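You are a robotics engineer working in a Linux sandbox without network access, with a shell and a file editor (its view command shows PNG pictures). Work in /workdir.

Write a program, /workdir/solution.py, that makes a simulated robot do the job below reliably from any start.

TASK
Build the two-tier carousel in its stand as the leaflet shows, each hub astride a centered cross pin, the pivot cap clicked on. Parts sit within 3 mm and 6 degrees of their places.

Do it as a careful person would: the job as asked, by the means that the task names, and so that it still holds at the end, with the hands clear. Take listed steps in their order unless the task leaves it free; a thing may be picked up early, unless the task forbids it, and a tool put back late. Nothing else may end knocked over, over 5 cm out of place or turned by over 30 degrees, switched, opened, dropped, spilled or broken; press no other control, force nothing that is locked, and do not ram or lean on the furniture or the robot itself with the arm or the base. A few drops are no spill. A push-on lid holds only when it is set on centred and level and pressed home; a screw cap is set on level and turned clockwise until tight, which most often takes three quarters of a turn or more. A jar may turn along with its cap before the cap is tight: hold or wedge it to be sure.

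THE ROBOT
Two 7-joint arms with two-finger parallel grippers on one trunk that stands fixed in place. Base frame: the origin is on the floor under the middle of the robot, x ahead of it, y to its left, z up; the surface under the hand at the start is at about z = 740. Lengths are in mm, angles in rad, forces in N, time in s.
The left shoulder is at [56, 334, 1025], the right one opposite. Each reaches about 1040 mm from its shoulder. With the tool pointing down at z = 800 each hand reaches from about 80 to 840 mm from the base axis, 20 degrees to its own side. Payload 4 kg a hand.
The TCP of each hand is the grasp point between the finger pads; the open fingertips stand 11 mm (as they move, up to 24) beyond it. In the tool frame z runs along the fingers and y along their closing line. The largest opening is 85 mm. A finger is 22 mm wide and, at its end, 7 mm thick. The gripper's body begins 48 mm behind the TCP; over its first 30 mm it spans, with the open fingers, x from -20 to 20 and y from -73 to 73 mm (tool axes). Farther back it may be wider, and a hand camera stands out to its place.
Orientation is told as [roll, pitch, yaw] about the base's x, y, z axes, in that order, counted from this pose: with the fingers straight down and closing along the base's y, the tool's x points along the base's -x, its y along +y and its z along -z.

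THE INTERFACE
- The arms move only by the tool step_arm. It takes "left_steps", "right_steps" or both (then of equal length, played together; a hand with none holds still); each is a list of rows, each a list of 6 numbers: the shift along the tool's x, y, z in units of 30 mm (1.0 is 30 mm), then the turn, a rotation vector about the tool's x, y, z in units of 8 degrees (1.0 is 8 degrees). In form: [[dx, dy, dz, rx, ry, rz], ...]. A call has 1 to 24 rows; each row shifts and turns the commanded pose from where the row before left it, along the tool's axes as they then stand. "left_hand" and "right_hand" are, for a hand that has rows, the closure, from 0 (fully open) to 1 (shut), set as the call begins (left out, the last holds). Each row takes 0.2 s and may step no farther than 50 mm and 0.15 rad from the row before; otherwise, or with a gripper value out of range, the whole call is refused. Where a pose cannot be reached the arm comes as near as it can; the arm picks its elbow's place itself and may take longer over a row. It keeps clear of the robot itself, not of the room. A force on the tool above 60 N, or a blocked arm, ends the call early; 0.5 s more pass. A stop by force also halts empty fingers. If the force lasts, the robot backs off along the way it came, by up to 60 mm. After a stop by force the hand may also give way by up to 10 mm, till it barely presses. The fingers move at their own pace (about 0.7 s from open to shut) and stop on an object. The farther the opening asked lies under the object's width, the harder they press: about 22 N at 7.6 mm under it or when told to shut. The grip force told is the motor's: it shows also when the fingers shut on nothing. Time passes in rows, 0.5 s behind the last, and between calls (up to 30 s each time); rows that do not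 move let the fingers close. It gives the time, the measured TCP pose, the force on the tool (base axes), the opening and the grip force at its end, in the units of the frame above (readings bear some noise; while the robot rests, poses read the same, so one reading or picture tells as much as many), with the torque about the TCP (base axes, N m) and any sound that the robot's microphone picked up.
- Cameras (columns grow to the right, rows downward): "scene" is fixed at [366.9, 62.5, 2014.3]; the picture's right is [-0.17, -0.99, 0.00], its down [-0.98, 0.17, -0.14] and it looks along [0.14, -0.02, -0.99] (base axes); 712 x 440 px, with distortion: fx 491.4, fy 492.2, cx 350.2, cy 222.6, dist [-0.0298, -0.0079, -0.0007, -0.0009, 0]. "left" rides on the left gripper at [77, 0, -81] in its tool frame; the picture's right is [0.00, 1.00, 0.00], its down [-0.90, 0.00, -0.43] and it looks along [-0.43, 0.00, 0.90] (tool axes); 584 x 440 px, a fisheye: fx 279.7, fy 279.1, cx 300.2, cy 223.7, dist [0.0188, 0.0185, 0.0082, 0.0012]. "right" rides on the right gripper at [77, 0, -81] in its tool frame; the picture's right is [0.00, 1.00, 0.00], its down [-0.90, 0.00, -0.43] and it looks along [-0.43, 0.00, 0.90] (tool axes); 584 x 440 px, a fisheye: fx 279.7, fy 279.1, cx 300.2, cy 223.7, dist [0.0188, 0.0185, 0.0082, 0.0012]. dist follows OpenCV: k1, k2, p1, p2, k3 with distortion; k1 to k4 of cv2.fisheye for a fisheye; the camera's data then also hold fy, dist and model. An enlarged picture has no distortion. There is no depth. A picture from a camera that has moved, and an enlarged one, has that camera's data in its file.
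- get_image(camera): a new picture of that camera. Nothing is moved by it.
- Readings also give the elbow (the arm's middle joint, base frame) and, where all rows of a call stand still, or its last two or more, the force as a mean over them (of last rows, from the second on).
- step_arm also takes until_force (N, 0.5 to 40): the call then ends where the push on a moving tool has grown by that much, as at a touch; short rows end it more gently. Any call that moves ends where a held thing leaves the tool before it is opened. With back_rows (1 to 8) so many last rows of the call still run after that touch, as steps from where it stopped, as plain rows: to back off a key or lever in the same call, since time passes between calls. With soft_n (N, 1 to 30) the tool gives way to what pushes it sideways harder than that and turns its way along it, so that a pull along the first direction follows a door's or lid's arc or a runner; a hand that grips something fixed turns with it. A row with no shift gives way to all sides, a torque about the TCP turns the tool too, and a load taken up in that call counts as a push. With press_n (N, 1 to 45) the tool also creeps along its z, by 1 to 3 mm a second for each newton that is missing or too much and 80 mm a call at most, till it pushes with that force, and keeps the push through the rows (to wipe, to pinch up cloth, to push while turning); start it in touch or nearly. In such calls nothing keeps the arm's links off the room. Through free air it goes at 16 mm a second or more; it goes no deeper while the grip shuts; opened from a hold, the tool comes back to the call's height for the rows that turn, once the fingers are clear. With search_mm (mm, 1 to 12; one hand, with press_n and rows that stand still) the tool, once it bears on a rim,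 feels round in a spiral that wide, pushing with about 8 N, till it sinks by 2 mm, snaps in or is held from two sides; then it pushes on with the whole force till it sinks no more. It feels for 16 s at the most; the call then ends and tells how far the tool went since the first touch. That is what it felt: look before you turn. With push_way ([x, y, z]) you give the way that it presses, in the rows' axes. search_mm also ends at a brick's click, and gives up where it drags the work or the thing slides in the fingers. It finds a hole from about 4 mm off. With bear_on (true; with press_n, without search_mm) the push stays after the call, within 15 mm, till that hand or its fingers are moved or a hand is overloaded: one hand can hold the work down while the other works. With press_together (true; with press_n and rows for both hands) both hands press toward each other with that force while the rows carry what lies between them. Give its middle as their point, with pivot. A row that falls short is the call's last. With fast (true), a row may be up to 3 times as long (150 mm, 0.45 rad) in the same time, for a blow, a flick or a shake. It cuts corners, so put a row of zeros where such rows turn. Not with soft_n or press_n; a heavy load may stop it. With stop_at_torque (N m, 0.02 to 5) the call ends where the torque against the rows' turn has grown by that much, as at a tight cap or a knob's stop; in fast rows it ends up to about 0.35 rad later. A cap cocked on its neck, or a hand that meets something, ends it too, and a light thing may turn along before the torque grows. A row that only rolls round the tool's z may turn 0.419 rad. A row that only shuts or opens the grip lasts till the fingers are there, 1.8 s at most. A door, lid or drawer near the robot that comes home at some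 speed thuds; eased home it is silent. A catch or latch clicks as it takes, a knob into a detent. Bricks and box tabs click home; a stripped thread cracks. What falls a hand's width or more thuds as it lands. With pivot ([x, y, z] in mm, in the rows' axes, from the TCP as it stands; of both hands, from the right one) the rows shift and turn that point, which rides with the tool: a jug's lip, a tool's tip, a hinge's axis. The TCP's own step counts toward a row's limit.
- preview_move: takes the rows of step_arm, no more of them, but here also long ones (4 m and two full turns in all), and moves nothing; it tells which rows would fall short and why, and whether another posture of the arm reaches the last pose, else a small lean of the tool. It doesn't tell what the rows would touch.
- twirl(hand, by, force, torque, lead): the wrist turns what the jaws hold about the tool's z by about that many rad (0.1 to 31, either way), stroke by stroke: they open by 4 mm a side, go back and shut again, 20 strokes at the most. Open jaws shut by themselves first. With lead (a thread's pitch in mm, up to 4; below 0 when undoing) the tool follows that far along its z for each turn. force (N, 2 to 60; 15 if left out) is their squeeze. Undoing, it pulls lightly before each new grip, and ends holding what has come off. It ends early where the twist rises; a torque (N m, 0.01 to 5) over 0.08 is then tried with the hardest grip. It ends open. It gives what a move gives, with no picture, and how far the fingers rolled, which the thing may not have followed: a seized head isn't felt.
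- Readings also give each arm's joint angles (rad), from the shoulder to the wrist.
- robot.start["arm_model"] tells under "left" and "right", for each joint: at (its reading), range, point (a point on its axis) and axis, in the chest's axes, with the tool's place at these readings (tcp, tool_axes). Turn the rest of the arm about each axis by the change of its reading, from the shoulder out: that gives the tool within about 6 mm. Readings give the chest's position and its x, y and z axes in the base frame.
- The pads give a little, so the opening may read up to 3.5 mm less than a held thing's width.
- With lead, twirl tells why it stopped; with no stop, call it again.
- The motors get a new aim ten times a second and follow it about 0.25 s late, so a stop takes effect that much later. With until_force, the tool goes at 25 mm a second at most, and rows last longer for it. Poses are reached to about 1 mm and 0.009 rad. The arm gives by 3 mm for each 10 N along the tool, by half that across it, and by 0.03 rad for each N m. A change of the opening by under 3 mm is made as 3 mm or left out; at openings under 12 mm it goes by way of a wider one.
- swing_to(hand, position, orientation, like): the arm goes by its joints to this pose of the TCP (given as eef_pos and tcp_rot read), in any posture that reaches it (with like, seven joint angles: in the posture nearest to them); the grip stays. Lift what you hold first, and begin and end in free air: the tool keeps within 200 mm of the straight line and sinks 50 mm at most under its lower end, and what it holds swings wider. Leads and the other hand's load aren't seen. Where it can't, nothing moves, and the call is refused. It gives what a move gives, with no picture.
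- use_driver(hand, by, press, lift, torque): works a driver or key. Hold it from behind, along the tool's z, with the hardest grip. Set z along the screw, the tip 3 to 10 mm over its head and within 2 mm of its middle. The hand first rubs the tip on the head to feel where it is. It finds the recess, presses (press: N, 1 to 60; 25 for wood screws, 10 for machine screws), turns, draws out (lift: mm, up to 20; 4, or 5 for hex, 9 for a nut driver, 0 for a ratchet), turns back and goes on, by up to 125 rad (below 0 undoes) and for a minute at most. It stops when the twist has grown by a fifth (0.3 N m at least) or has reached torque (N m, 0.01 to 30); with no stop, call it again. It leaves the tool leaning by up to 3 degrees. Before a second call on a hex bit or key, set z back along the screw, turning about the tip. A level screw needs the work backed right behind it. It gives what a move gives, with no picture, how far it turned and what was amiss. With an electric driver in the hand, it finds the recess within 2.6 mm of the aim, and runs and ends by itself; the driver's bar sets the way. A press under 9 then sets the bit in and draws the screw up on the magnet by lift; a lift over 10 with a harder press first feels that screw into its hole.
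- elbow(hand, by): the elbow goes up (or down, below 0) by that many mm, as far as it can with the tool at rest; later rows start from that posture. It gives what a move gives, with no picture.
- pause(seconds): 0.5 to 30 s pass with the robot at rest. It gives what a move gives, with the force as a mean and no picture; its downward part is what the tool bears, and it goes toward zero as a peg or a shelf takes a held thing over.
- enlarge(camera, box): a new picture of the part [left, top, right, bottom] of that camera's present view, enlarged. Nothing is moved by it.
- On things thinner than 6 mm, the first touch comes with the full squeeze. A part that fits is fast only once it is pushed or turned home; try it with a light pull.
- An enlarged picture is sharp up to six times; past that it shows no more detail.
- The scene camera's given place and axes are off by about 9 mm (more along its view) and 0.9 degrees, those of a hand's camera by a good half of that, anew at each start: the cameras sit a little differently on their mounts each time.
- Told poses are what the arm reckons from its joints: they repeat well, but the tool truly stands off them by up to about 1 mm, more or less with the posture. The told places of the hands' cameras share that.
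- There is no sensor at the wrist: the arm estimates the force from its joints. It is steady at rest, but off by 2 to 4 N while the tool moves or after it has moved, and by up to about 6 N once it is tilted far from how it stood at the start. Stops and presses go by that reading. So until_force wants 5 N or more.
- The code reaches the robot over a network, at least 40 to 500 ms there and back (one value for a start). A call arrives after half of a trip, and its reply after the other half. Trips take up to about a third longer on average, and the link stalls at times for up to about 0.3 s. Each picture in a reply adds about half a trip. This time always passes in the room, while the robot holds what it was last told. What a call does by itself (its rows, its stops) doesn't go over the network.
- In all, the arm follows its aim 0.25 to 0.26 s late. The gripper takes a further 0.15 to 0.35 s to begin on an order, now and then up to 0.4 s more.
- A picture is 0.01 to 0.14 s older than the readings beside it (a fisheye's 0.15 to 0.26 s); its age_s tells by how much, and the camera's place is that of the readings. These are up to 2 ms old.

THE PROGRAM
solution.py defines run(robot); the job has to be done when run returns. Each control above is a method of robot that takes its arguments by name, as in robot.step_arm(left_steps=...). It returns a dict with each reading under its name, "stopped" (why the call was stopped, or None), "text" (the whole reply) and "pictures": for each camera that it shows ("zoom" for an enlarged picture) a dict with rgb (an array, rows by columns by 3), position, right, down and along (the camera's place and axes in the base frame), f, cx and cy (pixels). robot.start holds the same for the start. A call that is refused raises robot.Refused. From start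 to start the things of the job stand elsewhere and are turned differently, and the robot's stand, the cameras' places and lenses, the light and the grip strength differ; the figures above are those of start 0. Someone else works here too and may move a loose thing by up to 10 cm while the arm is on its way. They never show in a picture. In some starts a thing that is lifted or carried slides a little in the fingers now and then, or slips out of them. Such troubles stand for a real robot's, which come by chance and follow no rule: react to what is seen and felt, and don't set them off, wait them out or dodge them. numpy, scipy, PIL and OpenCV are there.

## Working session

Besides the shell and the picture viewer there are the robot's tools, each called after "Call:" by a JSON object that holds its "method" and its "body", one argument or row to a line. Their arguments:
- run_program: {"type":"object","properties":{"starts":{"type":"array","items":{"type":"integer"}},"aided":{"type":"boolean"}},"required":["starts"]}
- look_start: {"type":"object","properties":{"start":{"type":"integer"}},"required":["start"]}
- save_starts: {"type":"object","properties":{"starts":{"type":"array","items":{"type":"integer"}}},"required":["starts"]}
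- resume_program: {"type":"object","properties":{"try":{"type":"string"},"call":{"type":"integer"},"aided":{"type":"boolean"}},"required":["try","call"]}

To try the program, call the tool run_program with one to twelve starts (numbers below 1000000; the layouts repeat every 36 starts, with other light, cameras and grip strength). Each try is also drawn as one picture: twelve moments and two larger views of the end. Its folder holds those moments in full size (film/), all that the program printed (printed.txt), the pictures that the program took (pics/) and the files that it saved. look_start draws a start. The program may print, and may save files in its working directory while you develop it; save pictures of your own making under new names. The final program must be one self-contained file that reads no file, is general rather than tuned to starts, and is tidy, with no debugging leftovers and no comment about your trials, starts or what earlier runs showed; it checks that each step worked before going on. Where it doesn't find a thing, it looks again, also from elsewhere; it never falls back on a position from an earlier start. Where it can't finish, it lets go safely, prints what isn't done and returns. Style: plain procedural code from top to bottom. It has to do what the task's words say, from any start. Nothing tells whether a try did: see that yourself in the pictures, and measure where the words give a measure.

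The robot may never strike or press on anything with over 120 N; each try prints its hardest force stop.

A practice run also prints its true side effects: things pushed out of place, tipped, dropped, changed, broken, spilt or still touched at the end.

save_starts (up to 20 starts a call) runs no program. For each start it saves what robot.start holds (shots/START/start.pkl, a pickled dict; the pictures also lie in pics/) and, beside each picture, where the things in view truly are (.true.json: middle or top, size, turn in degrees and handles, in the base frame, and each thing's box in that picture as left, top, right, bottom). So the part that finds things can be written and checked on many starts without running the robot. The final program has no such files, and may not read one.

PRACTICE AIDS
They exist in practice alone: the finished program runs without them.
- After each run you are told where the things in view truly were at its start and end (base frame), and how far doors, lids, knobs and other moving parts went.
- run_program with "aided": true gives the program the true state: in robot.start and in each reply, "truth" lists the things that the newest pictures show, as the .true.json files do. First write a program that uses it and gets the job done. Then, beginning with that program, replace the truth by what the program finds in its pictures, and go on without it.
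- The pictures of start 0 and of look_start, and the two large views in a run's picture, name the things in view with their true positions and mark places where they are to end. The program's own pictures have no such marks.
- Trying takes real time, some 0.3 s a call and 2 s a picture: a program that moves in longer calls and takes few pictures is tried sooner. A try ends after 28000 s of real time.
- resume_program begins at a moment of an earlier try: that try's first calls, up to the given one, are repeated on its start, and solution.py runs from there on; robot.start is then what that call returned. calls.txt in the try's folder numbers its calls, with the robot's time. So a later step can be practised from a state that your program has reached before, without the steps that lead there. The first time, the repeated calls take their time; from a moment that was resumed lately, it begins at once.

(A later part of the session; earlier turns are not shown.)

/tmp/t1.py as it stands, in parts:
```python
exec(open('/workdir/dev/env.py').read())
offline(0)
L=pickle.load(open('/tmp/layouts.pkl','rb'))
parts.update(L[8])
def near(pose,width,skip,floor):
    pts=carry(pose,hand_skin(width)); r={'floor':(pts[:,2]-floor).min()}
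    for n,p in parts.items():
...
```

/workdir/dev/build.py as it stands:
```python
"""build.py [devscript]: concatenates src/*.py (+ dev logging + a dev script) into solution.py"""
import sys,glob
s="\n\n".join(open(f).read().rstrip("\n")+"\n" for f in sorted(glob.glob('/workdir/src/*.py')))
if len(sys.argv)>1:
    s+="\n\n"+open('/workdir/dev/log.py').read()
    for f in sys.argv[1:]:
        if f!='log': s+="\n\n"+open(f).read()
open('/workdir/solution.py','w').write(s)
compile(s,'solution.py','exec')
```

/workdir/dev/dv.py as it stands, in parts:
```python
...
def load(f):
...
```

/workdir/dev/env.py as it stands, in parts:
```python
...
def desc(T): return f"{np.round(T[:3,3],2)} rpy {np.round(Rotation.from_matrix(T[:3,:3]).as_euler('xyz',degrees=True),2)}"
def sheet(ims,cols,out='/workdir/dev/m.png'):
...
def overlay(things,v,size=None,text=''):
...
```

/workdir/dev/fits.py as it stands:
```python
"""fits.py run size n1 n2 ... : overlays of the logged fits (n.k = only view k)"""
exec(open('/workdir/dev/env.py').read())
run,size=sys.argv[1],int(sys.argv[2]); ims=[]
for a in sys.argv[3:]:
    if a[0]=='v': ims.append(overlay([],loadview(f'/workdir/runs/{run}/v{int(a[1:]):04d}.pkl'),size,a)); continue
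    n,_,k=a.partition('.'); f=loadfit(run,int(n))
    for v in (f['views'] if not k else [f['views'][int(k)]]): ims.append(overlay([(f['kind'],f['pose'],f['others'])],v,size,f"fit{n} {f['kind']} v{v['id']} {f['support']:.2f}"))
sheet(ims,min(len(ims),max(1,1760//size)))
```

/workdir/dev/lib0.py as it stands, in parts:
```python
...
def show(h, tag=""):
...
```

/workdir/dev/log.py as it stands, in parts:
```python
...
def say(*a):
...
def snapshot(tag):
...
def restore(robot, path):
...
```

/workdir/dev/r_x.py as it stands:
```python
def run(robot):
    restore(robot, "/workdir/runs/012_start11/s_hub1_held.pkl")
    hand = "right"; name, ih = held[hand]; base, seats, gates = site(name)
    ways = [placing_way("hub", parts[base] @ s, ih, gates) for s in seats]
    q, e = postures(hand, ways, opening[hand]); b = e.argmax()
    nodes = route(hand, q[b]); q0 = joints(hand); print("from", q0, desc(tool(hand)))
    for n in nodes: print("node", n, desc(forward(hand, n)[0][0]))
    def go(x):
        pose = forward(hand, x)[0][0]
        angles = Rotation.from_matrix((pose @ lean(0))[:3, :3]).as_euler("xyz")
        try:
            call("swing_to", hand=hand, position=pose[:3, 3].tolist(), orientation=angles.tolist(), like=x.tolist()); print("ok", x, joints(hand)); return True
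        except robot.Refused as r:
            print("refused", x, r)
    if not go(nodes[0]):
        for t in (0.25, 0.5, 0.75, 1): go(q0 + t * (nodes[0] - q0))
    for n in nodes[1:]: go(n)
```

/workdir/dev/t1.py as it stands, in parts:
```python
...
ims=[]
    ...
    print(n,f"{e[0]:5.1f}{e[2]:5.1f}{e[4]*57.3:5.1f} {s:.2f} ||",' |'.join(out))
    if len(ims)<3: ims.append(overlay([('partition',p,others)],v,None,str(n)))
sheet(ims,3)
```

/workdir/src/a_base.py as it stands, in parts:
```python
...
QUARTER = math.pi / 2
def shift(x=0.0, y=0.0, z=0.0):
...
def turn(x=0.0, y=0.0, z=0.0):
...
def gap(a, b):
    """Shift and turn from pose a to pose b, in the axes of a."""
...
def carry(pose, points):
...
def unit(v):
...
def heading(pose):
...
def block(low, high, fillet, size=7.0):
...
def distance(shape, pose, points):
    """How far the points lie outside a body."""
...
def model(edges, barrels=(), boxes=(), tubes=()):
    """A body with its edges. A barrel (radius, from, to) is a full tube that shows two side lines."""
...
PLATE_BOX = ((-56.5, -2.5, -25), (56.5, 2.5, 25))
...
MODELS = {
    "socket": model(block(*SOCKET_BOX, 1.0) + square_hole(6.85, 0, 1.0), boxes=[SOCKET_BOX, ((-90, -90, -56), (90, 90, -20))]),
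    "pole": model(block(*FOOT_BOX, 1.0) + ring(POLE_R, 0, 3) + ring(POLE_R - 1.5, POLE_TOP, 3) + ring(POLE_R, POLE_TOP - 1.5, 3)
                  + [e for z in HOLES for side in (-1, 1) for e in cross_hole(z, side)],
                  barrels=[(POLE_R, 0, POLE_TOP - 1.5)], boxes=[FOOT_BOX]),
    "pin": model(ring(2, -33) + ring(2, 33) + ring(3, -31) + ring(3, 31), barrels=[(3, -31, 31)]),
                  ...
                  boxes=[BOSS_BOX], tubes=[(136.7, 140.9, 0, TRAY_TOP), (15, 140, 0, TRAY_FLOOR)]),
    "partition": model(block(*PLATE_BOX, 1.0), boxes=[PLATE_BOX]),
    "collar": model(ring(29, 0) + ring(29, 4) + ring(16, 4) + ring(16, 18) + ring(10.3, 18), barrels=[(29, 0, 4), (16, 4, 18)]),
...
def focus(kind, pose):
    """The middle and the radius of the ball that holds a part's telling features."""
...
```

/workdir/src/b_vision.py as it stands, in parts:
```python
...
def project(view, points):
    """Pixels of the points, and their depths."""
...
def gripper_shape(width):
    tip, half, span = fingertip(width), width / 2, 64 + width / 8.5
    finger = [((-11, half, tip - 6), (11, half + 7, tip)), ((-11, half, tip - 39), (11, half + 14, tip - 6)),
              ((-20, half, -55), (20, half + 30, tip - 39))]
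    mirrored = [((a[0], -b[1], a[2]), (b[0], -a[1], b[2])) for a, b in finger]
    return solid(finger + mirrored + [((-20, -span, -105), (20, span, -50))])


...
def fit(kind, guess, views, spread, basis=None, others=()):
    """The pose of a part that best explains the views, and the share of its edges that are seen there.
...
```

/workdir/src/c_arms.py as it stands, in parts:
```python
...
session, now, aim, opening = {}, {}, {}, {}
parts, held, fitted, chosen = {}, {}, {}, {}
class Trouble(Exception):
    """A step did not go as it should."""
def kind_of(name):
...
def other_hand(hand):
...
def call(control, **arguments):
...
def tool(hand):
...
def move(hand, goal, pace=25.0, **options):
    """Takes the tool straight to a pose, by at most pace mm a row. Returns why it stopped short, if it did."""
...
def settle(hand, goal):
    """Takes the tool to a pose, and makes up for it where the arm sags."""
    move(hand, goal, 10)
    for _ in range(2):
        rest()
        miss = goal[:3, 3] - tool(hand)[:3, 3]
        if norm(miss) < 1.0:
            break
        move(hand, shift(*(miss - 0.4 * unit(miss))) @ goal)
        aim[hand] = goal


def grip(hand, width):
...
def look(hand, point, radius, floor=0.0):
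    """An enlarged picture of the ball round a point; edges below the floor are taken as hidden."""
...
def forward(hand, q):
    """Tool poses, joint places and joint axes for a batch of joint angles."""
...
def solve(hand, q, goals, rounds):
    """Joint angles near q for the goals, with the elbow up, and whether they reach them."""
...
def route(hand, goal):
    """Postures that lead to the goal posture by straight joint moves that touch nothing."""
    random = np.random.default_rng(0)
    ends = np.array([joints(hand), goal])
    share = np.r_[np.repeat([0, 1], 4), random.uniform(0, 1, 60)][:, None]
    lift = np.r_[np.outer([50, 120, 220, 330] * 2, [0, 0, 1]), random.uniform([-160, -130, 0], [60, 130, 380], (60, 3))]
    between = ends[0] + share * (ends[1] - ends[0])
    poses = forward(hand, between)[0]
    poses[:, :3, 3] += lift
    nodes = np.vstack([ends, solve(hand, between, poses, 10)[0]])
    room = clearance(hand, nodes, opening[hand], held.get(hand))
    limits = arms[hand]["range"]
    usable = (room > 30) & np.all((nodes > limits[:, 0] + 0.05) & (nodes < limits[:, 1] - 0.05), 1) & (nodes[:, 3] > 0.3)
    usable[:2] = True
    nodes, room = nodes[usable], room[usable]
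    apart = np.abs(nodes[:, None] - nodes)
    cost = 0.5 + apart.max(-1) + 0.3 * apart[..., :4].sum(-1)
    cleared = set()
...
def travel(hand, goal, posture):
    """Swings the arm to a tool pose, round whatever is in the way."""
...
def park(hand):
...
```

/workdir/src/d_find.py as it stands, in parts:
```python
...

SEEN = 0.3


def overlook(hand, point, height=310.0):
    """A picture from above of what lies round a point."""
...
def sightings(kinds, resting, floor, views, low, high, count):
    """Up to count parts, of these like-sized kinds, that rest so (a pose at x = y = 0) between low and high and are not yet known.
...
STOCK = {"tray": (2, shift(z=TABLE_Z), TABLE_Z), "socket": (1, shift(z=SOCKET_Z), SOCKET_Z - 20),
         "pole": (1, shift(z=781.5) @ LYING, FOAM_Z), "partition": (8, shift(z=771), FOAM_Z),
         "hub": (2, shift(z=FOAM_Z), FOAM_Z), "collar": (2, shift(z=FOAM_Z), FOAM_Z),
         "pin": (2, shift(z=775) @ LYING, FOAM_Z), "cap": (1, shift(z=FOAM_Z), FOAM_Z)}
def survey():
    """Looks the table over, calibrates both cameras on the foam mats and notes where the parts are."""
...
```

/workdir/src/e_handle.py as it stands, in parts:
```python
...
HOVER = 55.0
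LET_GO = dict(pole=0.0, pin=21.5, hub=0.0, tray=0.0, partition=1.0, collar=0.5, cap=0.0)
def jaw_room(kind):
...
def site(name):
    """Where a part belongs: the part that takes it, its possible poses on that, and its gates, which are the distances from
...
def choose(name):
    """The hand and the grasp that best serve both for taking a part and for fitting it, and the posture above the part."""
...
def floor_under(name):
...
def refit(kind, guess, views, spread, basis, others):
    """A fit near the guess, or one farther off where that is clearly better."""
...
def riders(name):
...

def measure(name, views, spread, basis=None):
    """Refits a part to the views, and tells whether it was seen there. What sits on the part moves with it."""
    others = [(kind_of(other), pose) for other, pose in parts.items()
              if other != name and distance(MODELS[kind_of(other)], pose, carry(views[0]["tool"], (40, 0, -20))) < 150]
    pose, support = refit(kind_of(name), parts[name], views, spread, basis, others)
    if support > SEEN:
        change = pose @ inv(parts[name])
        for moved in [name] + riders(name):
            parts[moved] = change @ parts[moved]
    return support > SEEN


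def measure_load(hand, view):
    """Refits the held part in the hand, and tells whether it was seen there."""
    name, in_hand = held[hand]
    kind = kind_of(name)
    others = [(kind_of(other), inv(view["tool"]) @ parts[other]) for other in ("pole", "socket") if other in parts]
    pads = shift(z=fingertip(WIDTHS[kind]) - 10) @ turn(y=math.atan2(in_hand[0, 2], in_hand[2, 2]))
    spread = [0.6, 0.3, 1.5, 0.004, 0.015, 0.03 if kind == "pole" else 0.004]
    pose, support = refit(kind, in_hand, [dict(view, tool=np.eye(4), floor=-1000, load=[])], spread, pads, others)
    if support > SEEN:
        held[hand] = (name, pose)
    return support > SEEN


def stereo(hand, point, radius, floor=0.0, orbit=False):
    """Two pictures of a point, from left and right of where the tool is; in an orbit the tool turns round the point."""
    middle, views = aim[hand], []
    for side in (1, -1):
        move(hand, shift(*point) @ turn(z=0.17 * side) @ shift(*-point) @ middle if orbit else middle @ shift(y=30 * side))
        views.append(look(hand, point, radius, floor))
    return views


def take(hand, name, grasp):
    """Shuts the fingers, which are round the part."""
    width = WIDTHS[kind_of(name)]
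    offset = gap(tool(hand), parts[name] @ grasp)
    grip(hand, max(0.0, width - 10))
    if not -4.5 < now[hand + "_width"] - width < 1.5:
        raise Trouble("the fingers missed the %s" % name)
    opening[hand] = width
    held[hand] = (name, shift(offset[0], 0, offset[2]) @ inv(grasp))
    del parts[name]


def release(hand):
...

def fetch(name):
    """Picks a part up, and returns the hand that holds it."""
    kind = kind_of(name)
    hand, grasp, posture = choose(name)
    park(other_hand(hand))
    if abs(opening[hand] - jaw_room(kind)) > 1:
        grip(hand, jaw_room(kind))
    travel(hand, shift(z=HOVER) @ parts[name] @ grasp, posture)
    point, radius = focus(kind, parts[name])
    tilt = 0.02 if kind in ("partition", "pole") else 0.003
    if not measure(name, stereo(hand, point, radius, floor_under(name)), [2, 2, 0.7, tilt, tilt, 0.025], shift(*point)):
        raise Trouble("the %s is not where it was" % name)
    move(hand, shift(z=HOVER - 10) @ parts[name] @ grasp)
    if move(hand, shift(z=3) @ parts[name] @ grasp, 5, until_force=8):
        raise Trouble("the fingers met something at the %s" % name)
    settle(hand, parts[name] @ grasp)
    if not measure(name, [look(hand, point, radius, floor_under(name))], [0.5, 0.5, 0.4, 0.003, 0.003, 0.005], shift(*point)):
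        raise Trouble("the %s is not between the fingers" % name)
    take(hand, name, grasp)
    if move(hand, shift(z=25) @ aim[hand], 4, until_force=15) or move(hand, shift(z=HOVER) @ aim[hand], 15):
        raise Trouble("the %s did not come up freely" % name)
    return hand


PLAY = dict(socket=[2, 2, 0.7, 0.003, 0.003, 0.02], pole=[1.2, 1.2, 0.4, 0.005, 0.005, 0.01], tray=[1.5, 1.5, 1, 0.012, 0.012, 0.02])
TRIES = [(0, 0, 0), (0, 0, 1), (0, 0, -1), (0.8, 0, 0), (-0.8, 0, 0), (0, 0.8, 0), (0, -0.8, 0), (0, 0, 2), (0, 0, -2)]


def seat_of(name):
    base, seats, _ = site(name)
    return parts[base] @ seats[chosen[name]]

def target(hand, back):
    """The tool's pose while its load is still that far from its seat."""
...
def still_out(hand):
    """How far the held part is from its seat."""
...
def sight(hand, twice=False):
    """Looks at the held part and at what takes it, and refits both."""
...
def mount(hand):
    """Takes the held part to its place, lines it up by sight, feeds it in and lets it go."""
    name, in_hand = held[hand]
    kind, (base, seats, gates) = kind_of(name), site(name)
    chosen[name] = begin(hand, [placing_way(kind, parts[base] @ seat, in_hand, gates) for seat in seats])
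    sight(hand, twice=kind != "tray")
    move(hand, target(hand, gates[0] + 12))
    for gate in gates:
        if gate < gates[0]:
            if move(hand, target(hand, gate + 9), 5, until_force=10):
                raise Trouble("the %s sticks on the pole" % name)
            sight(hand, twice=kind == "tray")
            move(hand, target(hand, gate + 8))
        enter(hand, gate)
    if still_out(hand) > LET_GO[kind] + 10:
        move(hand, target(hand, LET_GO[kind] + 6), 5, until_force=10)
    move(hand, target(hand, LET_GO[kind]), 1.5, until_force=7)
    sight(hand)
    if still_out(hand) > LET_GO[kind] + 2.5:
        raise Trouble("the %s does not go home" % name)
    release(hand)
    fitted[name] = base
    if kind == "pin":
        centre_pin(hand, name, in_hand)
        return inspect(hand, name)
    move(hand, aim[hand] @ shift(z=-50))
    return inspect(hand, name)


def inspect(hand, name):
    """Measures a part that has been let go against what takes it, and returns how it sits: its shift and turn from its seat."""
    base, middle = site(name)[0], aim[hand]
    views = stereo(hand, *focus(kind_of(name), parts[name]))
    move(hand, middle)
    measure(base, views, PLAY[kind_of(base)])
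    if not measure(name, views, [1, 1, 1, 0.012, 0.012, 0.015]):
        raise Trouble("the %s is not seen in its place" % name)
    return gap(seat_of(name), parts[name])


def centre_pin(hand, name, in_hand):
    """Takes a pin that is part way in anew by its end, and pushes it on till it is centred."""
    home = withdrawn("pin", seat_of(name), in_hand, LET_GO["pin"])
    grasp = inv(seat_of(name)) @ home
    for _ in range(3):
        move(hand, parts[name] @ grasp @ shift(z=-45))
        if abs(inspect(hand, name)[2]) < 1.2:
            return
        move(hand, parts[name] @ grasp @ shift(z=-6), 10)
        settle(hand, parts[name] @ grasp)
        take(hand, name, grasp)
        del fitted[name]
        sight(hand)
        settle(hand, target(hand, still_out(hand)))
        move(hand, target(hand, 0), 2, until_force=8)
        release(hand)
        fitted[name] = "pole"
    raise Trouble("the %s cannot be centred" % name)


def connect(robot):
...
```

View /workdir/dev/m.png

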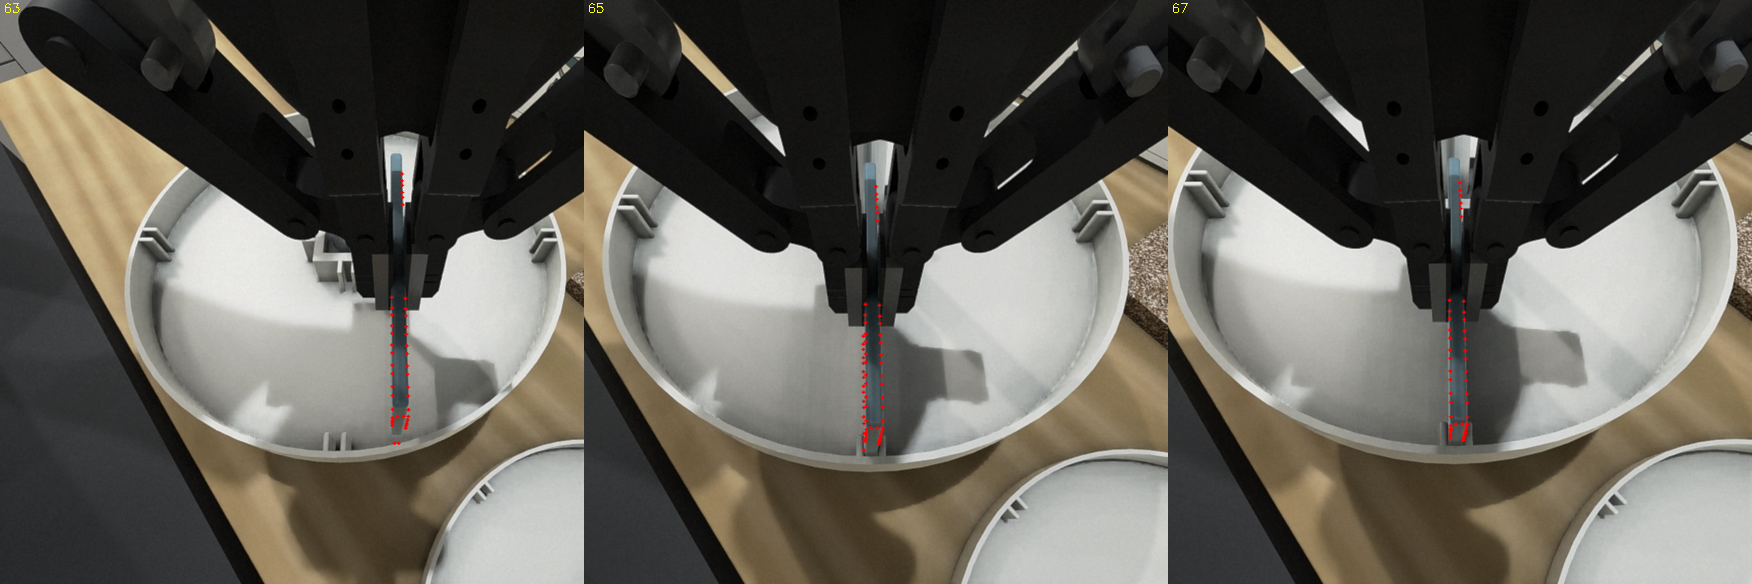

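```bash
cd /workdir; python3 - <<'EOF'
p='src/b_vision.py'; s=open(p).read()
s=s.replace('((-20, half, -55), (20, half + 30, tip - 39))','((-20, half + 2, -55), (20, half + 30, tip - 39))')
open(p,'w').write(s)
p='src/a_base.py'; s=open(p).read()
s=s.replace('''    "partition": model(block(*PLATE_BOX, 1.0), boxes=[PLATE_BOX]),''','''    "partition": model(block(*PLATE_BOX, 1.0, 11) + 4 * [e for e in block(*PLATE_BOX, 1.0) if np.ptp(e[0][:, 1]) > 1], boxes=[PLATE_BOX]),''')
open(p,'w').write(s)
EOF
python3 dev/t1.py
```

```text
63  -0.3 -0.3  0.3 0.57 ||   0.9  1.0  3.1 0.69 |  2.1  3.4 -0.9 0.76 |  2.8  0.2 -0.7 0.80 |  1.1  0.5  3.2 0.70 |  0.3 -7.3 -0.4 0.68
65  -0.1 -0.2 -0.1 0.57 ||  -0.1 -0.9  0.2 0.58 | -0.4  1.1 -0.3 0.54 |  0.8 -1.4 -1.6 0.59 | -0.4 -1.6  1.4 0.59 |  0.9 -2.0 -1.6 0.59
67  -0.0  0.0 -0.0 0.62 ||   0.7  1.1  0.5 0.65 |  0.2  3.7  0.3 0.69 |  0.7 -1.3 -1.0 0.62 |  0.2  0.3  2.0 0.63 |  0.7 -1.6 -1.0 0.65
73  -0.5 -0.5  0.3 0.65 ||   0.1  1.7  2.1 0.76 | -0.2  3.2  1.9 0.75 |  0.4  0.1  2.2 0.75 |  0.1  1.4  2.1 0.75 |  0.4  0.0  2.2 0.75
75  -0.2 -0.2 -0.1 0.60 ||   1.0  1.6  0.5 0.70 |  0.8  2.8  0.3 0.68 |  1.3  0.3  0.6 0.69 |  0.4  0.7  2.4 0.66 |  1.4  0.0  0.6 0.68
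77  -0.0 -0.2 -0.0 0.49 ||  -3.2 -4.0 -2.5 0.53 |  1.0  2.3  0.8 0.56 |  1.9 -1.2  0.5 0.59 |  0.7 -0.1  2.6 0.58 |  2.0 -1.3  0.3 0.58
83  -0.4 -0.5  0.4 0.74 ||  -0.3 -1.3  0.4 0.74 | -0.7  0.9  0.3 0.74 | -0.1 -2.5  0.5 0.62 | -0.3 -1.6  0.5 0.74 |  0.1 -3.9  0.7 0.63
85  -0.1 -0.3 -0.1 0.65 ||   0.0 -0.8 -0.2 0.70 | -0.3  1.3 -0.5 0.67 |  0.8 -1.8 -1.6 0.51 |  0.4 -0.8  1.8 0.61 |  0.7 -2.5 -1.1 0.70
87  -0.7 -1.0 -0.6 0.54 ||  -0.3 -2.4 -1.0 0.70 | -1.6  3.5 -1.0 0.61 |  0.0 -3.0 -1.7 0.83 | -1.8 -0.1  1.8 0.49 |  0.3 -4.1 -1.9 0.81
93   0.1 -1.2 -0.2 0.72 ||  -1.5  4.5  0.1 0.76 | -1.7  3.3 -1.3 0.79 | -1.0  1.8 -1.0 0.79 |  0.2 -1.4 -0.3 0.73 |  0.3 -1.4 -0.3 0.74
95  -0.1 -0.6  0.2 0.72 ||   0.3  0.4  1.5 0.72 | -0.5 -0.1  0.5 0.75 |  1.4 -0.7  0.9 0.76 |  0.0  0.3  2.1 0.74 |  0.2 -0.9 -0.1 0.71
97  -0.1 -0.4  0.2 0.65 ||  -0.3 -0.1  0.5 0.68 | -0.6  0.1  0.6 0.69 |  0.9 -1.5 -0.3 0.63 | -0.2  1.1  2.0 0.70 |  0.9 -1.4 -0.3 0.61
```

View /workdir/dev/m.png

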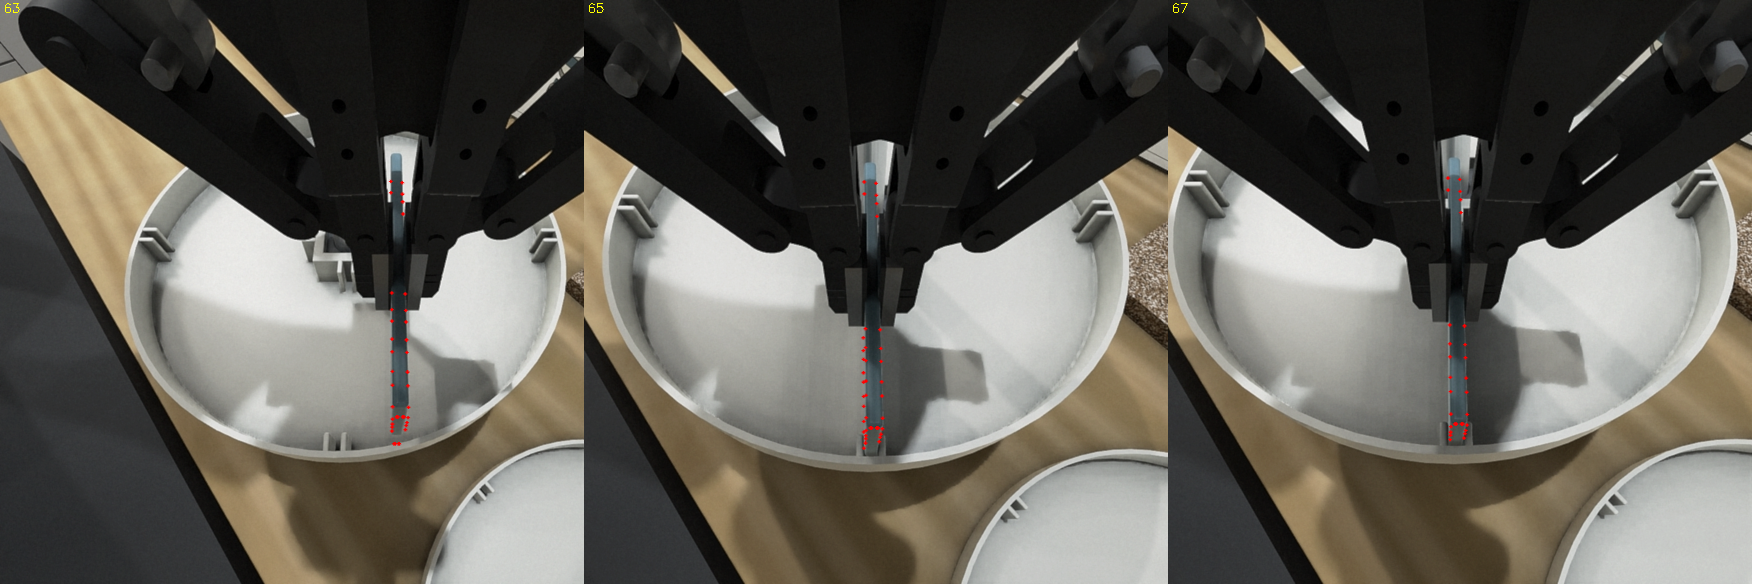

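```bash
cd /workdir; python3 - <<'EOF'
p='src/b_vision.py'; s=open(p).read()
s=s.replace('[((-20, -span, -105), (20, span, -50))]','[((-20, -span, -105), (13, span, -50))]')
open(p,'w').write(s)
EOF
python3 - <<'EOF'
s=open('/workdir/dev/t1.py').read()
s=s.replace("if len(ims)<3: ims.append(overlay([('partition',p,others)],v,None,str(n)))","""p,s=fit('partition',f['guess'],[v],np.multiply(f['spread'],4),f['basis'],others)
    big=dict(v,image=cv2.resize(v['image'],None,fx=2,fy=2),f=v['f']*2,centre=v['centre']*2+0.5)
    im=overlay([('partition',p,others)],big,None,str(n)); c=int(im.shape[1]-project(big,carry(p,(0,0,0)))[0][0]); ims.append(im[200:1000,c-70:c+70])""").replace("sheet(ims,3)","sheet(ims,12)")
open('/workdir/dev/t1.py','w').write(s)
EOF
python3 dev/t1.py
```

```text
63  -0.5  2.1  0.1 0.58 ||   0.3  4.0  2.8 0.71 |  0.3  4.0  2.8 0.71 |  3.1 -0.9 -0.6 0.81 |  0.4  4.0  2.8 0.71 |  3.1 -0.9 -0.6 0.82
65  -0.1 -1.6  0.6 0.57 ||   0.0 -1.8  0.5 0.58 |  0.0  0.6 -0.9 0.58 |  0.7 -1.5  1.4 0.68 |  0.1 -0.4  2.1 0.53 |  1.3 -4.4 -1.4 0.69
67  -0.0 -1.1  0.5 0.53 ||   0.1 -1.2  0.4 0.56 |  0.4  1.9  0.7 0.48 |  0.7 -2.4 -0.4 0.55 | -0.4 -6.0  3.9 0.61 | -2.1 -9.8 -2.0 0.64
73  -0.6 -0.1  0.3 0.75 ||   0.2  1.0  2.1 0.80 |  0.2  1.1  2.2 0.80 |  0.2  1.0  2.2 0.80 |  0.2  1.1  2.2 0.80 |  0.2  1.0  2.1 0.80
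75  -0.2 -0.2 -0.1 0.68 ||   0.8  0.4  1.6 0.72 |  0.6  0.8  1.9 0.72 |  1.6 -0.9  0.7 0.73 |  0.5  1.0  2.0 0.72 |  0.6 -1.9 -1.4 0.73
77  -0.1 -0.2 -0.0 0.56 ||  -3.5 -0.7 -3.7 0.70 | -3.7 -0.1 -3.2 0.69 |  1.9 -1.0  0.5 0.66 |  0.8  0.9  2.0 0.64 | -2.7 -2.4 -5.3 0.72
83  -0.4 -0.5  0.4 0.78 ||  -0.5 -0.5  0.4 0.79 | -0.5 -0.5  0.4 0.78 | -0.5 -0.5  0.4 0.78 | -0.5 -0.5  0.4 0.78 | -0.5 -0.5  0.4 0.79
85  -0.1 -0.6  0.0 0.63 ||  -0.0 -0.9 -0.1 0.65 | -0.1 -0.6  0.0 0.63 |  0.7 -2.3 -1.2 0.67 | -0.4 -0.0  0.5 0.61 |  0.7 -2.2 -1.2 0.70
87  -0.7 -1.1 -0.5 0.52 ||  -1.1 -0.3  0.1 0.56 | -1.6  0.5  0.7 0.56 |  0.0 -2.7 -1.8 0.68 | -1.9  1.2  1.2 0.59 |  0.2 -3.3 -2.3 0.69
93   0.1 -1.2 -0.2 0.72 ||  -1.5  4.5  0.1 0.76 | -1.7  3.3 -1.3 0.79 | -1.0  1.8 -1.0 0.79 |  0.2 -1.4 -0.3 0.73 |  0.3 -1.4 -0.3 0.74
95  -0.1 -0.6  0.2 0.72 ||   0.3  0.4  1.5 0.72 | -0.5 -0.1  0.5 0.75 |  1.4 -0.7  0.9 0.76 |  0.0  0.3  2.1 0.74 |  0.2 -0.9 -0.1 0.71
97  -0.1 -0.4  0.2 0.65 ||  -0.3 -0.1  0.5 0.68 | -0.6  0.1  0.6 0.69 |  0.9 -1.5 -0.3 0.63 | -0.2  1.1  2.0 0.70 |  0.9 -1.4 -0.3 0.61
```

View /workdir/dev/m.png

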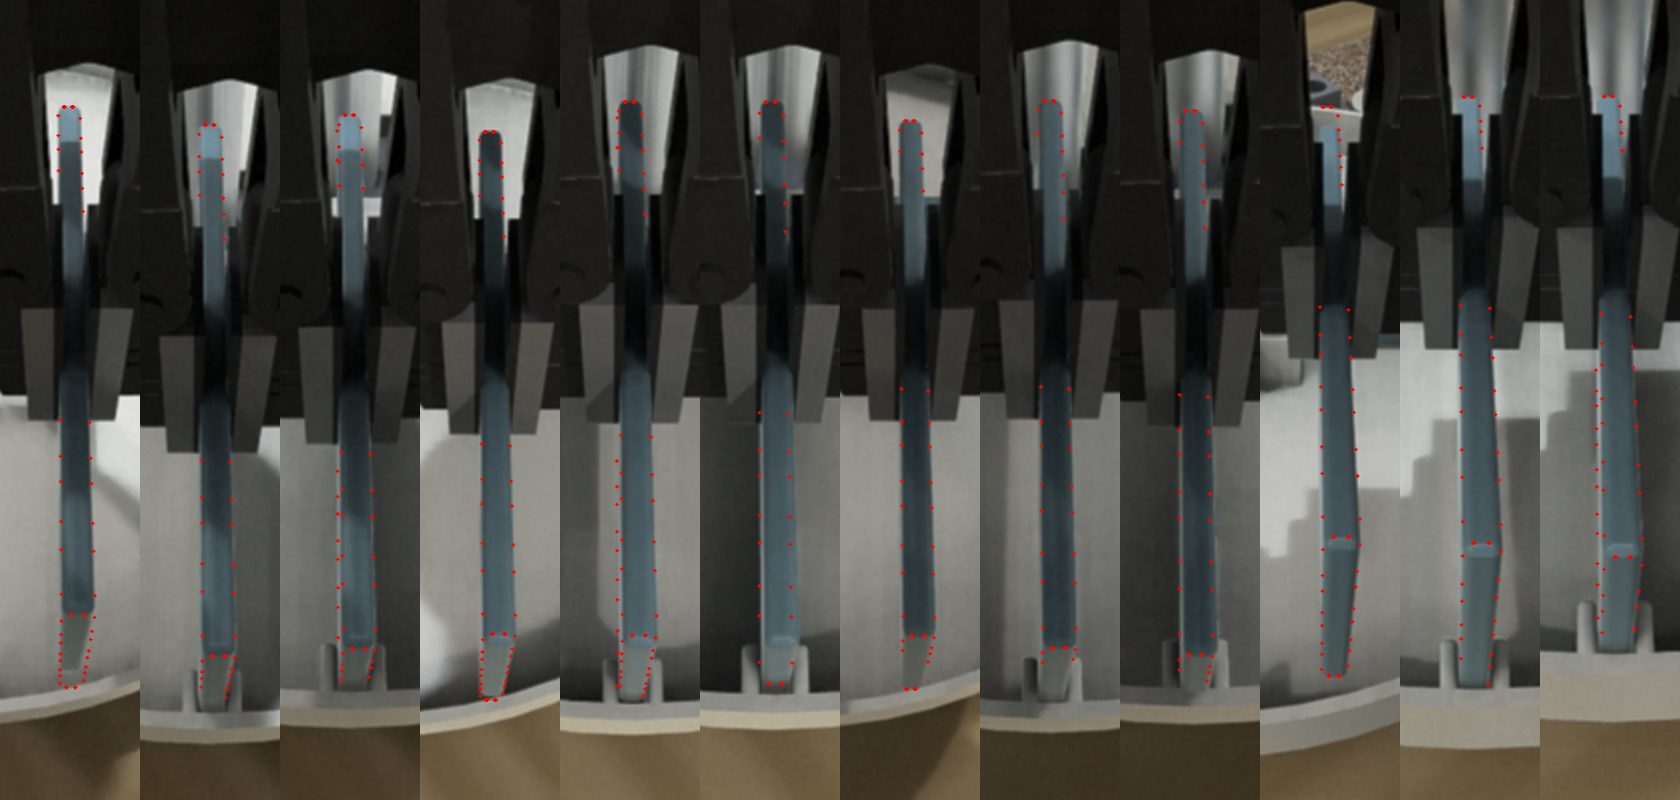

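```bash
cd /workdir; grep -e "fit[0-9]* partition v" -e "^    partition" runs/015_start2/log.txt | cut -c1-150; python3 dev/fits.py 015_start2 580 61 62; python3 - <<'EOF'
import json,glob
for f in glob.glob('/workdir/shots/2/pics/*scene*.true.json'):
    t=json.load(open(f))
    for x in (t if isinstance(t,list) else t.get('things',t)):
        if 'artition' in str(x): print(str(x)[:150])
EOF
```

```text
    partition 1 [614.97 336.24 770.65] rpy [ 0.01 -0.02 -0.14]
    partition 2 [614.47 300.21 770.84] rpy [-0.02  0.02  0.13]
    partition 3 [614.97 264.   770.92] rpy [-0.01  0.    0.06]
    partition 4 [615.21 227.94 770.96] rpy [ 0.01 -0.   -0.06]
    partition 5 [615.46 192.28 770.88] rpy [-0.02  0.    0.32]
    partition 6 [615.5  156.26 770.85] rpy [-0.   -0.01 -0.03]
    partition 7 [615.2  120.43 770.92] rpy [-0.01 -0.01  0.09]
    partition 8 [615.27  84.52 770.9 ] rpy [-0.    0.    0.05]
   fit61 partition v[343, 346] s=0.54 d=[ 2.51 -0.22 -0.23 -0.02  0.13  0.05] [617.46 336.01 770.42] rpy [-0.01  0.11 -0.09] 0.3s
   fit62 partition v[351] s=0.53 d=[-0.05 -0.48  0.03  0.01  0.   -0.12] [617.41 335.53 770.45] rpy [-0.    0.11 -0.2 ] 0.1s
   fit70 partition v[378, 381] s=0.51 d=[-1.3  -0.1  -1.04 -0.44 -0.22 -0.1 ] [ 314.59 -154.71  876.69] rpy [  -0.96    0.3  -130.76] 0.3s
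   fit71 partition v[388, 391] s=0.56 d=[ 0.18 -0.07 -0.1  -0.1  -0.09 -0.34] [614.66 300.12 770.74] rpy [-0.12 -0.07 -0.21] 0.2s
   fit72 partition v[396] s=0.52 d=[ 0.09 -0.49  0.01  0.01  0.01 -0.03] [614.75 299.64 770.75] rpy [-0.11 -0.06 -0.25] 0.1s
   fit80 partition v[422, 425] s=0.57 d=[-0.38 -0.07 -0.62  0.08  0.25 -0.03] [416.75 -35.83 875.88] rpy [ 0.95  0.4  49.31] 0.2s
   fit81 partition v[431, 434] s=0.57 d=[-0.56  0.19 -0.26 -0.2   0.27 -0.27] [614.37 264.15 770.66] rpy [-0.21  0.28 -0.21] 0.2s
   fit82 partition v[439] s=0.51 d=[ 0.08 -0.1  -0.03  0.    0.    0.08] [614.44 264.05 770.63] rpy [-0.21  0.28 -0.13] 0.2s
   fit90 partition v[465, 468] s=0.52 d=[ 0.77 -0.01  0.17  0.06  0.1  -0.24] [ 426.72 -147.5   871.5 ] rpy [ -0.26   1.6  -41.08] 0.3s
   fit91 partition v[473, 476] s=0.54 d=[-0.77  0.11  0.01 -0.44  0.35 -0.12] [614.37 227.98 770.97] rpy [-0.43  0.35 -0.17] 0.2s
   fit92 partition v[481] s=0.60 d=[ 0.03 -0.28  0.02  0.02  0.01 -0.03] [614.41 227.7  771.  ] rpy [-0.42  0.35 -0.21] 0.1s
   fit100 partition v[507, 510] s=0.49 d=[ 0.47 -0.24 -0.47  0.65  0.1  -0.3 ] [305.33 -42.9  877.74] rpy [  0.25  -0.94 139.11] 0.3s
{'name': 'tray partition', 'centre': [615.0, 336.0, 771.0], 'size': [113.0, 5.0, 50.0], 'yaw': 0.0, 'tilt': 0, 'foot_top_z': [746.0, 796.0], 'box': [2
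{'name': 'tray partition', 'centre': [615.0, 300.0, 771.0], 'size': [113.0, 5.0, 50.0], 'yaw': 0.0, 'tilt': 0, 'foot_top_z': [746.0, 796.0], 'box': [2
{'name': 'tray partition', 'centre': [615.0, 264.0, 771.0], 'size': [113.0, 5.0, 50.0], 'yaw': 0.0, 'tilt': 0, 'foot_top_z': [746.0, 796.0], 'box': [2
{'name': 'tray partition', 'centre': [615.0, 228.0, 771.0], 'size': [113.0, 5.0, 50.0], 'yaw': 0.0, 'tilt': 0, 'foot_top_z': [746.0, 796.0], 'box': [2
{'name': 'tray partition', 'centre': [615.0, 192.0, 771.0], 'size': [113.0, 5.0, 50.0], 'yaw': 0.0, 'tilt': 0, 'foot_top_z': [746.0, 796.0], 'box': [3
{'name': 'tray partition', 'centre': [615.0, 156.0, 771.0], 'size': [113.0, 5.0, 50.0], 'yaw': 0.0, 'tilt': 0, 'foot_top_z': [746.0, 796.0], 'box': [3
{'name': 'tray partition', 'centre': [615.0, 120.0, 771.0], 'size': [113.0, 5.0, 50.0], 'yaw': 0.0, 'tilt': 0, 'foot_top_z': [746.0, 796.0], 'box': [3
```

View /workdir/dev/m.png

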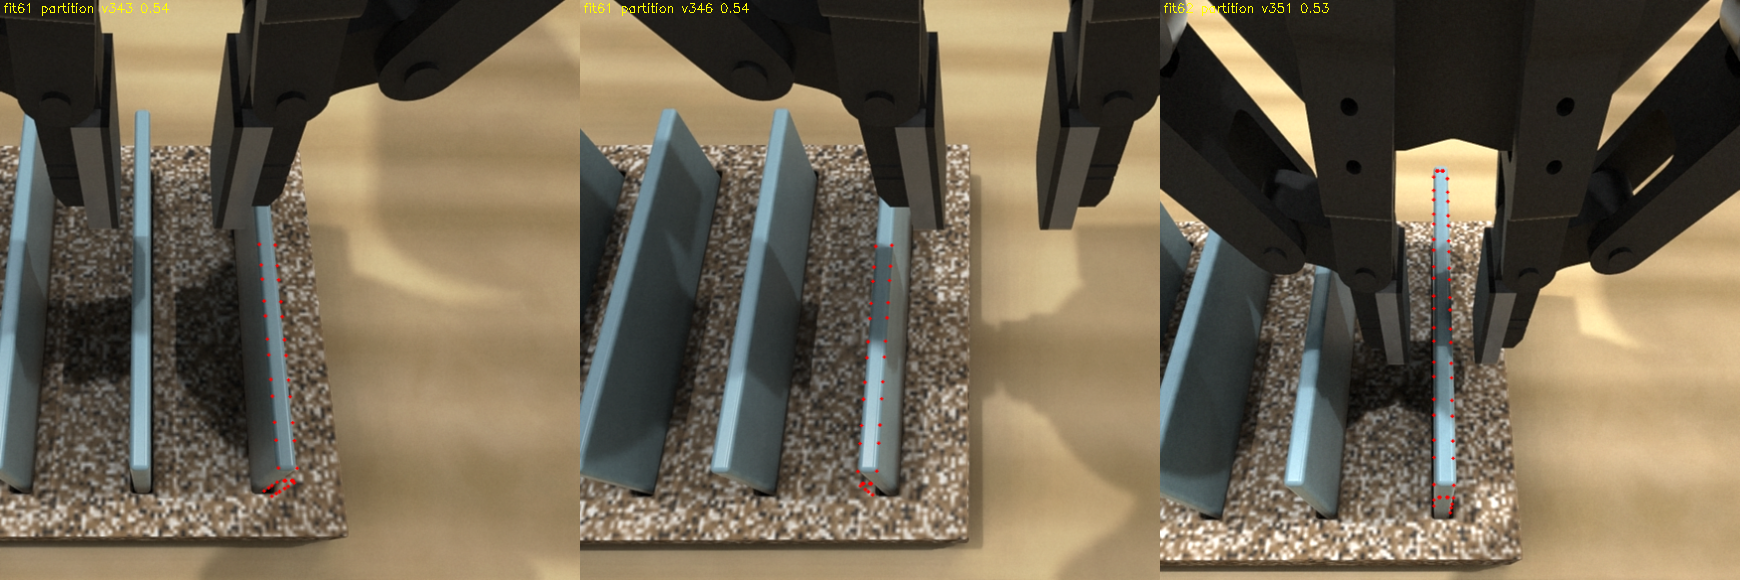

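```bash
cd /workdir
python3 - <<'EOF'
p='src/c_arms.py'; s=open(p).read()
s=s.replace('''        if norm(miss) < 1.0:
            break''','''        if not 1.0 < norm(miss) < 2.5:
            break''')
old=s[s.index('    share = np.r_[np.repeat([0, 1], 4)'):s.index('    nodes = np.vstack([ends, solve(')]
new='''    exits = np.array(list(product((0, 1), (0, 55, 120), (0, 60, 130, 220, 330))))
    share = np.r_[exits[:, 0], random.uniform(0, 1, 110)][:, None]
    between = ends[0] + share * (ends[1] - ends[0])
    poses = forward(hand, between)[0]
    poses[:len(exits), :3, 3] += np.outer(exits[:, 2], [0, 0, 1]) - exits[:, 1:2] * poses[:len(exits), :3, 2]
    poses[len(exits):, :3, 3] += random.uniform([-160, -130, 0], [60, 130, 380], (110, 3))
'''
s=s.replace(old,new)
open(p,'w').write(s)

p='src/e_handle.py'; s=open(p).read()
old=s[s.index('def measure(name'):s.index('def measure_load')]
new='''def measure(name, views, spread, basis=None, needed=SEEN):
    """Refits a part to the views, and tells whether it was seen there. What sits on the part moves with it."""
    others = [(kind_of(other), pose) for other, pose in parts.items()
              if other != name and distance(MODELS[kind_of(other)], pose, carry(views[0]["tool"], (40, 0, -20))) < 150]
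    pose, support = refit(kind_of(name), parts[name], views, spread, basis, others)
    if support > needed:
        change = pose @ inv(parts[name])
        for moved in [name] + riders(name):
            parts[moved] = change @ parts[moved]
    return support > needed


'''
s=s.replace(old,new)
s=s.replace('''    spread = [0.6, 0.3, 1.5, 0.004, 0.015, 0.03 if kind == "pole" else 0.004]
''','''    spread = [0.6, 0.3, 1.5, 0.004, 0.015, 0.03 if kind == "pole" else 0.004]
    if kind == "partition":
        spread[0], spread[2], spread[4] = 0.01, 0.01, 0.0001
''')
old=s[s.index('def stereo('):s.index('def take(')]
new='''def stereo(hand, point, radius, floor=0.0, orbit=False):
    """Two pictures of a point, from left and right of where the tool is; in an orbit the tool turns round the point."""
    middle, views = aim[hand], []
    for side in (1, -1):
        move(hand, shift(*point) @ turn(z=0.17 * side) @ shift(*-point) @ middle if orbit else middle @ shift(y=30 * side))
        views.append(look(hand, point, radius, floor))
    return views


def close_up(hand, name, floor=0.0):
    """Two pictures of a part that lies under the fingers. They stand aside for a partition, so that both its ends show."""
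    middle, (point, radius) = aim[hand], focus(kind_of(name), parts[name])
    if kind_of(name) == "partition":
        move(hand, shift(z=12) @ shift(*-40 * unit(middle[:3, 0] * [1, 1, 0])) @ middle)
    views = stereo(hand, point, radius, floor)
    move(hand, middle)
    return views


'''
s=s.replace(old,new)
old=s[s.index('def fetch('):s.index('PLAY = dict(')]
new='''def fetch(name):
    """Picks a part up, and returns the hand that holds it."""
    kind, floor = kind_of(name), floor_under(name)
    hand, grasp, posture = choose(name)
    park(other_hand(hand))
    travel(hand, shift(z=HOVER) @ parts[name] @ grasp, posture)
    if abs(opening[hand] - jaw_room(kind)) > 1:
        grip(hand, jaw_room(kind))
    point, radius = focus(kind, parts[name])
    tilt = 0.02 if kind in ("partition", "pole") else 0.003
    try:
        if not measure(name, close_up(hand, name, floor), [2, 2, 0.7, tilt, tilt, 0.025], shift(*point), CLEARLY):
            raise Trouble("the %s is not where it was" % name)
        for height in (27, 0):
            if move(hand, shift(z=height + 3) @ parts[name] @ grasp, 5, until_force=7) or norm(gap(aim[hand], tool(hand))[:3]) > 2.8:
                raise Trouble("the fingers met something at the %s" % name)
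            if not height:
                settle(hand, parts[name] @ grasp)
            if not measure(name, [look(hand, point, radius, floor)], [0.5, 0.5, 0.4, 0.003, 0.003, 0.005], shift(*point), CLEARLY):
                raise Trouble("the %s is no longer under the fingers" % name)
        take(hand, name, grasp)
    except Trouble:
        grip(hand, jaw_room(kind))
        move(hand, shift(z=HOVER) @ aim[hand])
        raise
    if move(hand, shift(z=25) @ aim[hand], 4, until_force=15) or move(hand, shift(z=HOVER) @ aim[hand], 15):
        raise Trouble("the %s did not come up freely" % name)
    return hand


'''
s=s.replace(old,new)
old=s[s.index('    if still_out(hand) > LET_GO[kind] + 10:'):s.index('def centre_pin')]
new='''    if still_out(hand) > LET_GO[kind] + 10:
        move(hand, target(hand, LET_GO[kind] + 6), 5, until_force=10)
    move(hand, target(hand, LET_GO[kind]), 1.5, until_force=7)
    sight(hand)
    if still_out(hand) > LET_GO[kind] + dict(pole=15, tray=6, partition=8, collar=10, cap=6).get(kind, 2.5):
        raise Trouble("the %s does not go home" % name)
    release(hand)
    fitted[name] = base
    if kind == "pin":
        centre_pin(hand, name, in_hand)
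        return inspect(hand, name)
    move(hand, aim[hand] @ shift(z=-50))
    return inspect(hand, name)


def inspect(hand, name):
    """Measures a part that has been let go against what takes it, and returns how it sits: its shift and turn from its seat."""
    base, views = site(name)[0], close_up(hand, name)
    measure(base, views, PLAY[kind_of(base)])
    if not measure(name, views, [1, 1, 1.5, 0.012, 0.012, 0.015]):
        raise Trouble("the %s is not seen in its place" % name)
    return gap(seat_of(name), parts[name])


'''
s=s.replace(old,new)
open(p,'w').write(s)

p='src/d_find.py'; s=open(p).read()
s=s.replace("SEEN = 0.3\n","SEEN, CLEARLY = 0.3, 0.4\n")
s+='''

def refind(name):
    """Looks for a loose part round where it was last known."""
    kind, last = kind_of(name), parts.pop(name)
    _, resting, floor = STOCK[kind]
    middle = focus(kind, last)[0]
    hand = "left" if middle[1] > 0 else "right"
    park(other_hand(hand))
    views = [overlook(hand, middle, 280)]
    reach = MODELS[kind]["size"] + 130
    found = sightings((kind,), resting, floor, views, middle - reach, middle + reach, 1)
    if not found:
        raise Trouble("the %s is not to be found" % name)
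    pose = found[0][kind][0]
    parts[name] = pose @ turn(z=QUARTER * round((heading(last) - heading(pose)) / QUARTER)) if kind == "hub" else pose
'''
open(p,'w').write(s)
EOF
grep -h -e "fit[0-9]* [a-z]* v" runs/01[345]*/log.txt | awk '{for(i=1;i<=NF;i++) if($i ~ /^s=/) print $2, substr($i,3)}' | sort | awk '{a[$1]=a[$1]" "$2} END{for(k in a) print k":"a[k]}' | cut -c1-330
cat > dev/r_b.py <<'EOF'
ORDER = ["pole", "pin 1", "hub 1", "tray 1", "partition 1", "partition 2", "partition 3", "partition 4", "collar 1",
         "pin 2", "hub 2", "tray 2", "partition 5", "partition 6", "partition 7", "partition 8", "collar 2", "cap"]
def sequence(names):
    for name in names:
        tag = name.replace(" ", "")
        try:
            say("=====", name)
            for _ in range(3):
                try:
                    h = fetch(name); break
                except Trouble as e:
                    say("TROUBLE", e); print(name, e)
                    if held: raise
                    refind(name); say("REFOUND", desc(parts[name]))
            else: raise Trouble("no fetch")
            snapshot(tag + "_held")
            say("RESULT", name, mount(h) * [1, 1, 1, 57.3, 57.3, 57.3]); snapshot(tag)
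        except Trouble as e:
            say("TROUBLE", e); snapshot("trouble"); print(name, e)
            call("pause", seconds=2); call("get_image", camera="scene")
            return
def run(robot):
    connect(robot)
    survey()
    sequence(ORDER)
EOF
python3 - <<'EOF'
s=open('/workdir/dev/r_b.py').read()
s=s[:s.index('def run(')]+'''def run(robot):
    restore(robot, "/workdir/runs/015_start2/s_collar1.pkl")
    sequence(ORDER[9:])
'''
open('/workdir/dev/r_x.py','w').write(s)
EOF
python3 dev/build.py dev/r_x.py; grep "SNAPSHOT collar1 " runs/015_start2/log.txt; grep -c REFUSED runs/015_start2/log.txt; sed -n 555,558p runs/015_start2/calls.txt | cut -c1-150
```

```text
socket: 0.49 0.49 0.52 0.53 0.54 0.56 0.56 0.56 0.56 0.58 0.58 0.60 0.61 0.61 0.61 0.64 0.64 0.66 0.70
pole: 0.21 0.23 0.25 0.25 0.26 0.28 0.28 0.28 0.29 0.29 0.31 0.34 0.40 0.41 0.41 0.42 0.43 0.44 0.45 0.45 0.48 0.49 0.49 0.49 0.50 0.50 0.50 0.52 0.52 0.53 0.53 0.53 0.54 0.54 0.54 0.56 0.57 0.57 0.57 0.58 0.58 0.58 0.59 0.59 0.60 0.60 0.62 0.62 0.62 0.62 0.63 0.63 0.63 0.64 0.64 0.65 0.66 0.67 0.67 0.67 0.67 0.67 0.68 0.68 0.71
partition: 0.49 0.51 0.51 0.52 0.52 0.53 0.54 0.54 0.56 0.57 0.57 0.60
hub: 0.32 0.56 0.57 0.59 0.61 0.63 0.63 0.66
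pin: 0.16 0.44 0.46 0.48 0.50 0.53 0.54 0.56 0.56 0.58 0.61 0.61 0.64 0.65 0.66 0.67 0.68 0.70
tray: 0.33 0.35 0.36 0.37 0.38 0.39 0.39 0.40 0.40 0.41 0.42 0.42 0.42 0.42 0.47 0.48 0.50 0.54 0.54 0.55 0.57 0.65
collar: 0.68 0.71 0.73
SNAPSHOT collar1 call 556
0
555 780.3 s enlarge
556 781.5 s step_arm
557 783.7 s step_arm
558 787.6 s swing_to
```

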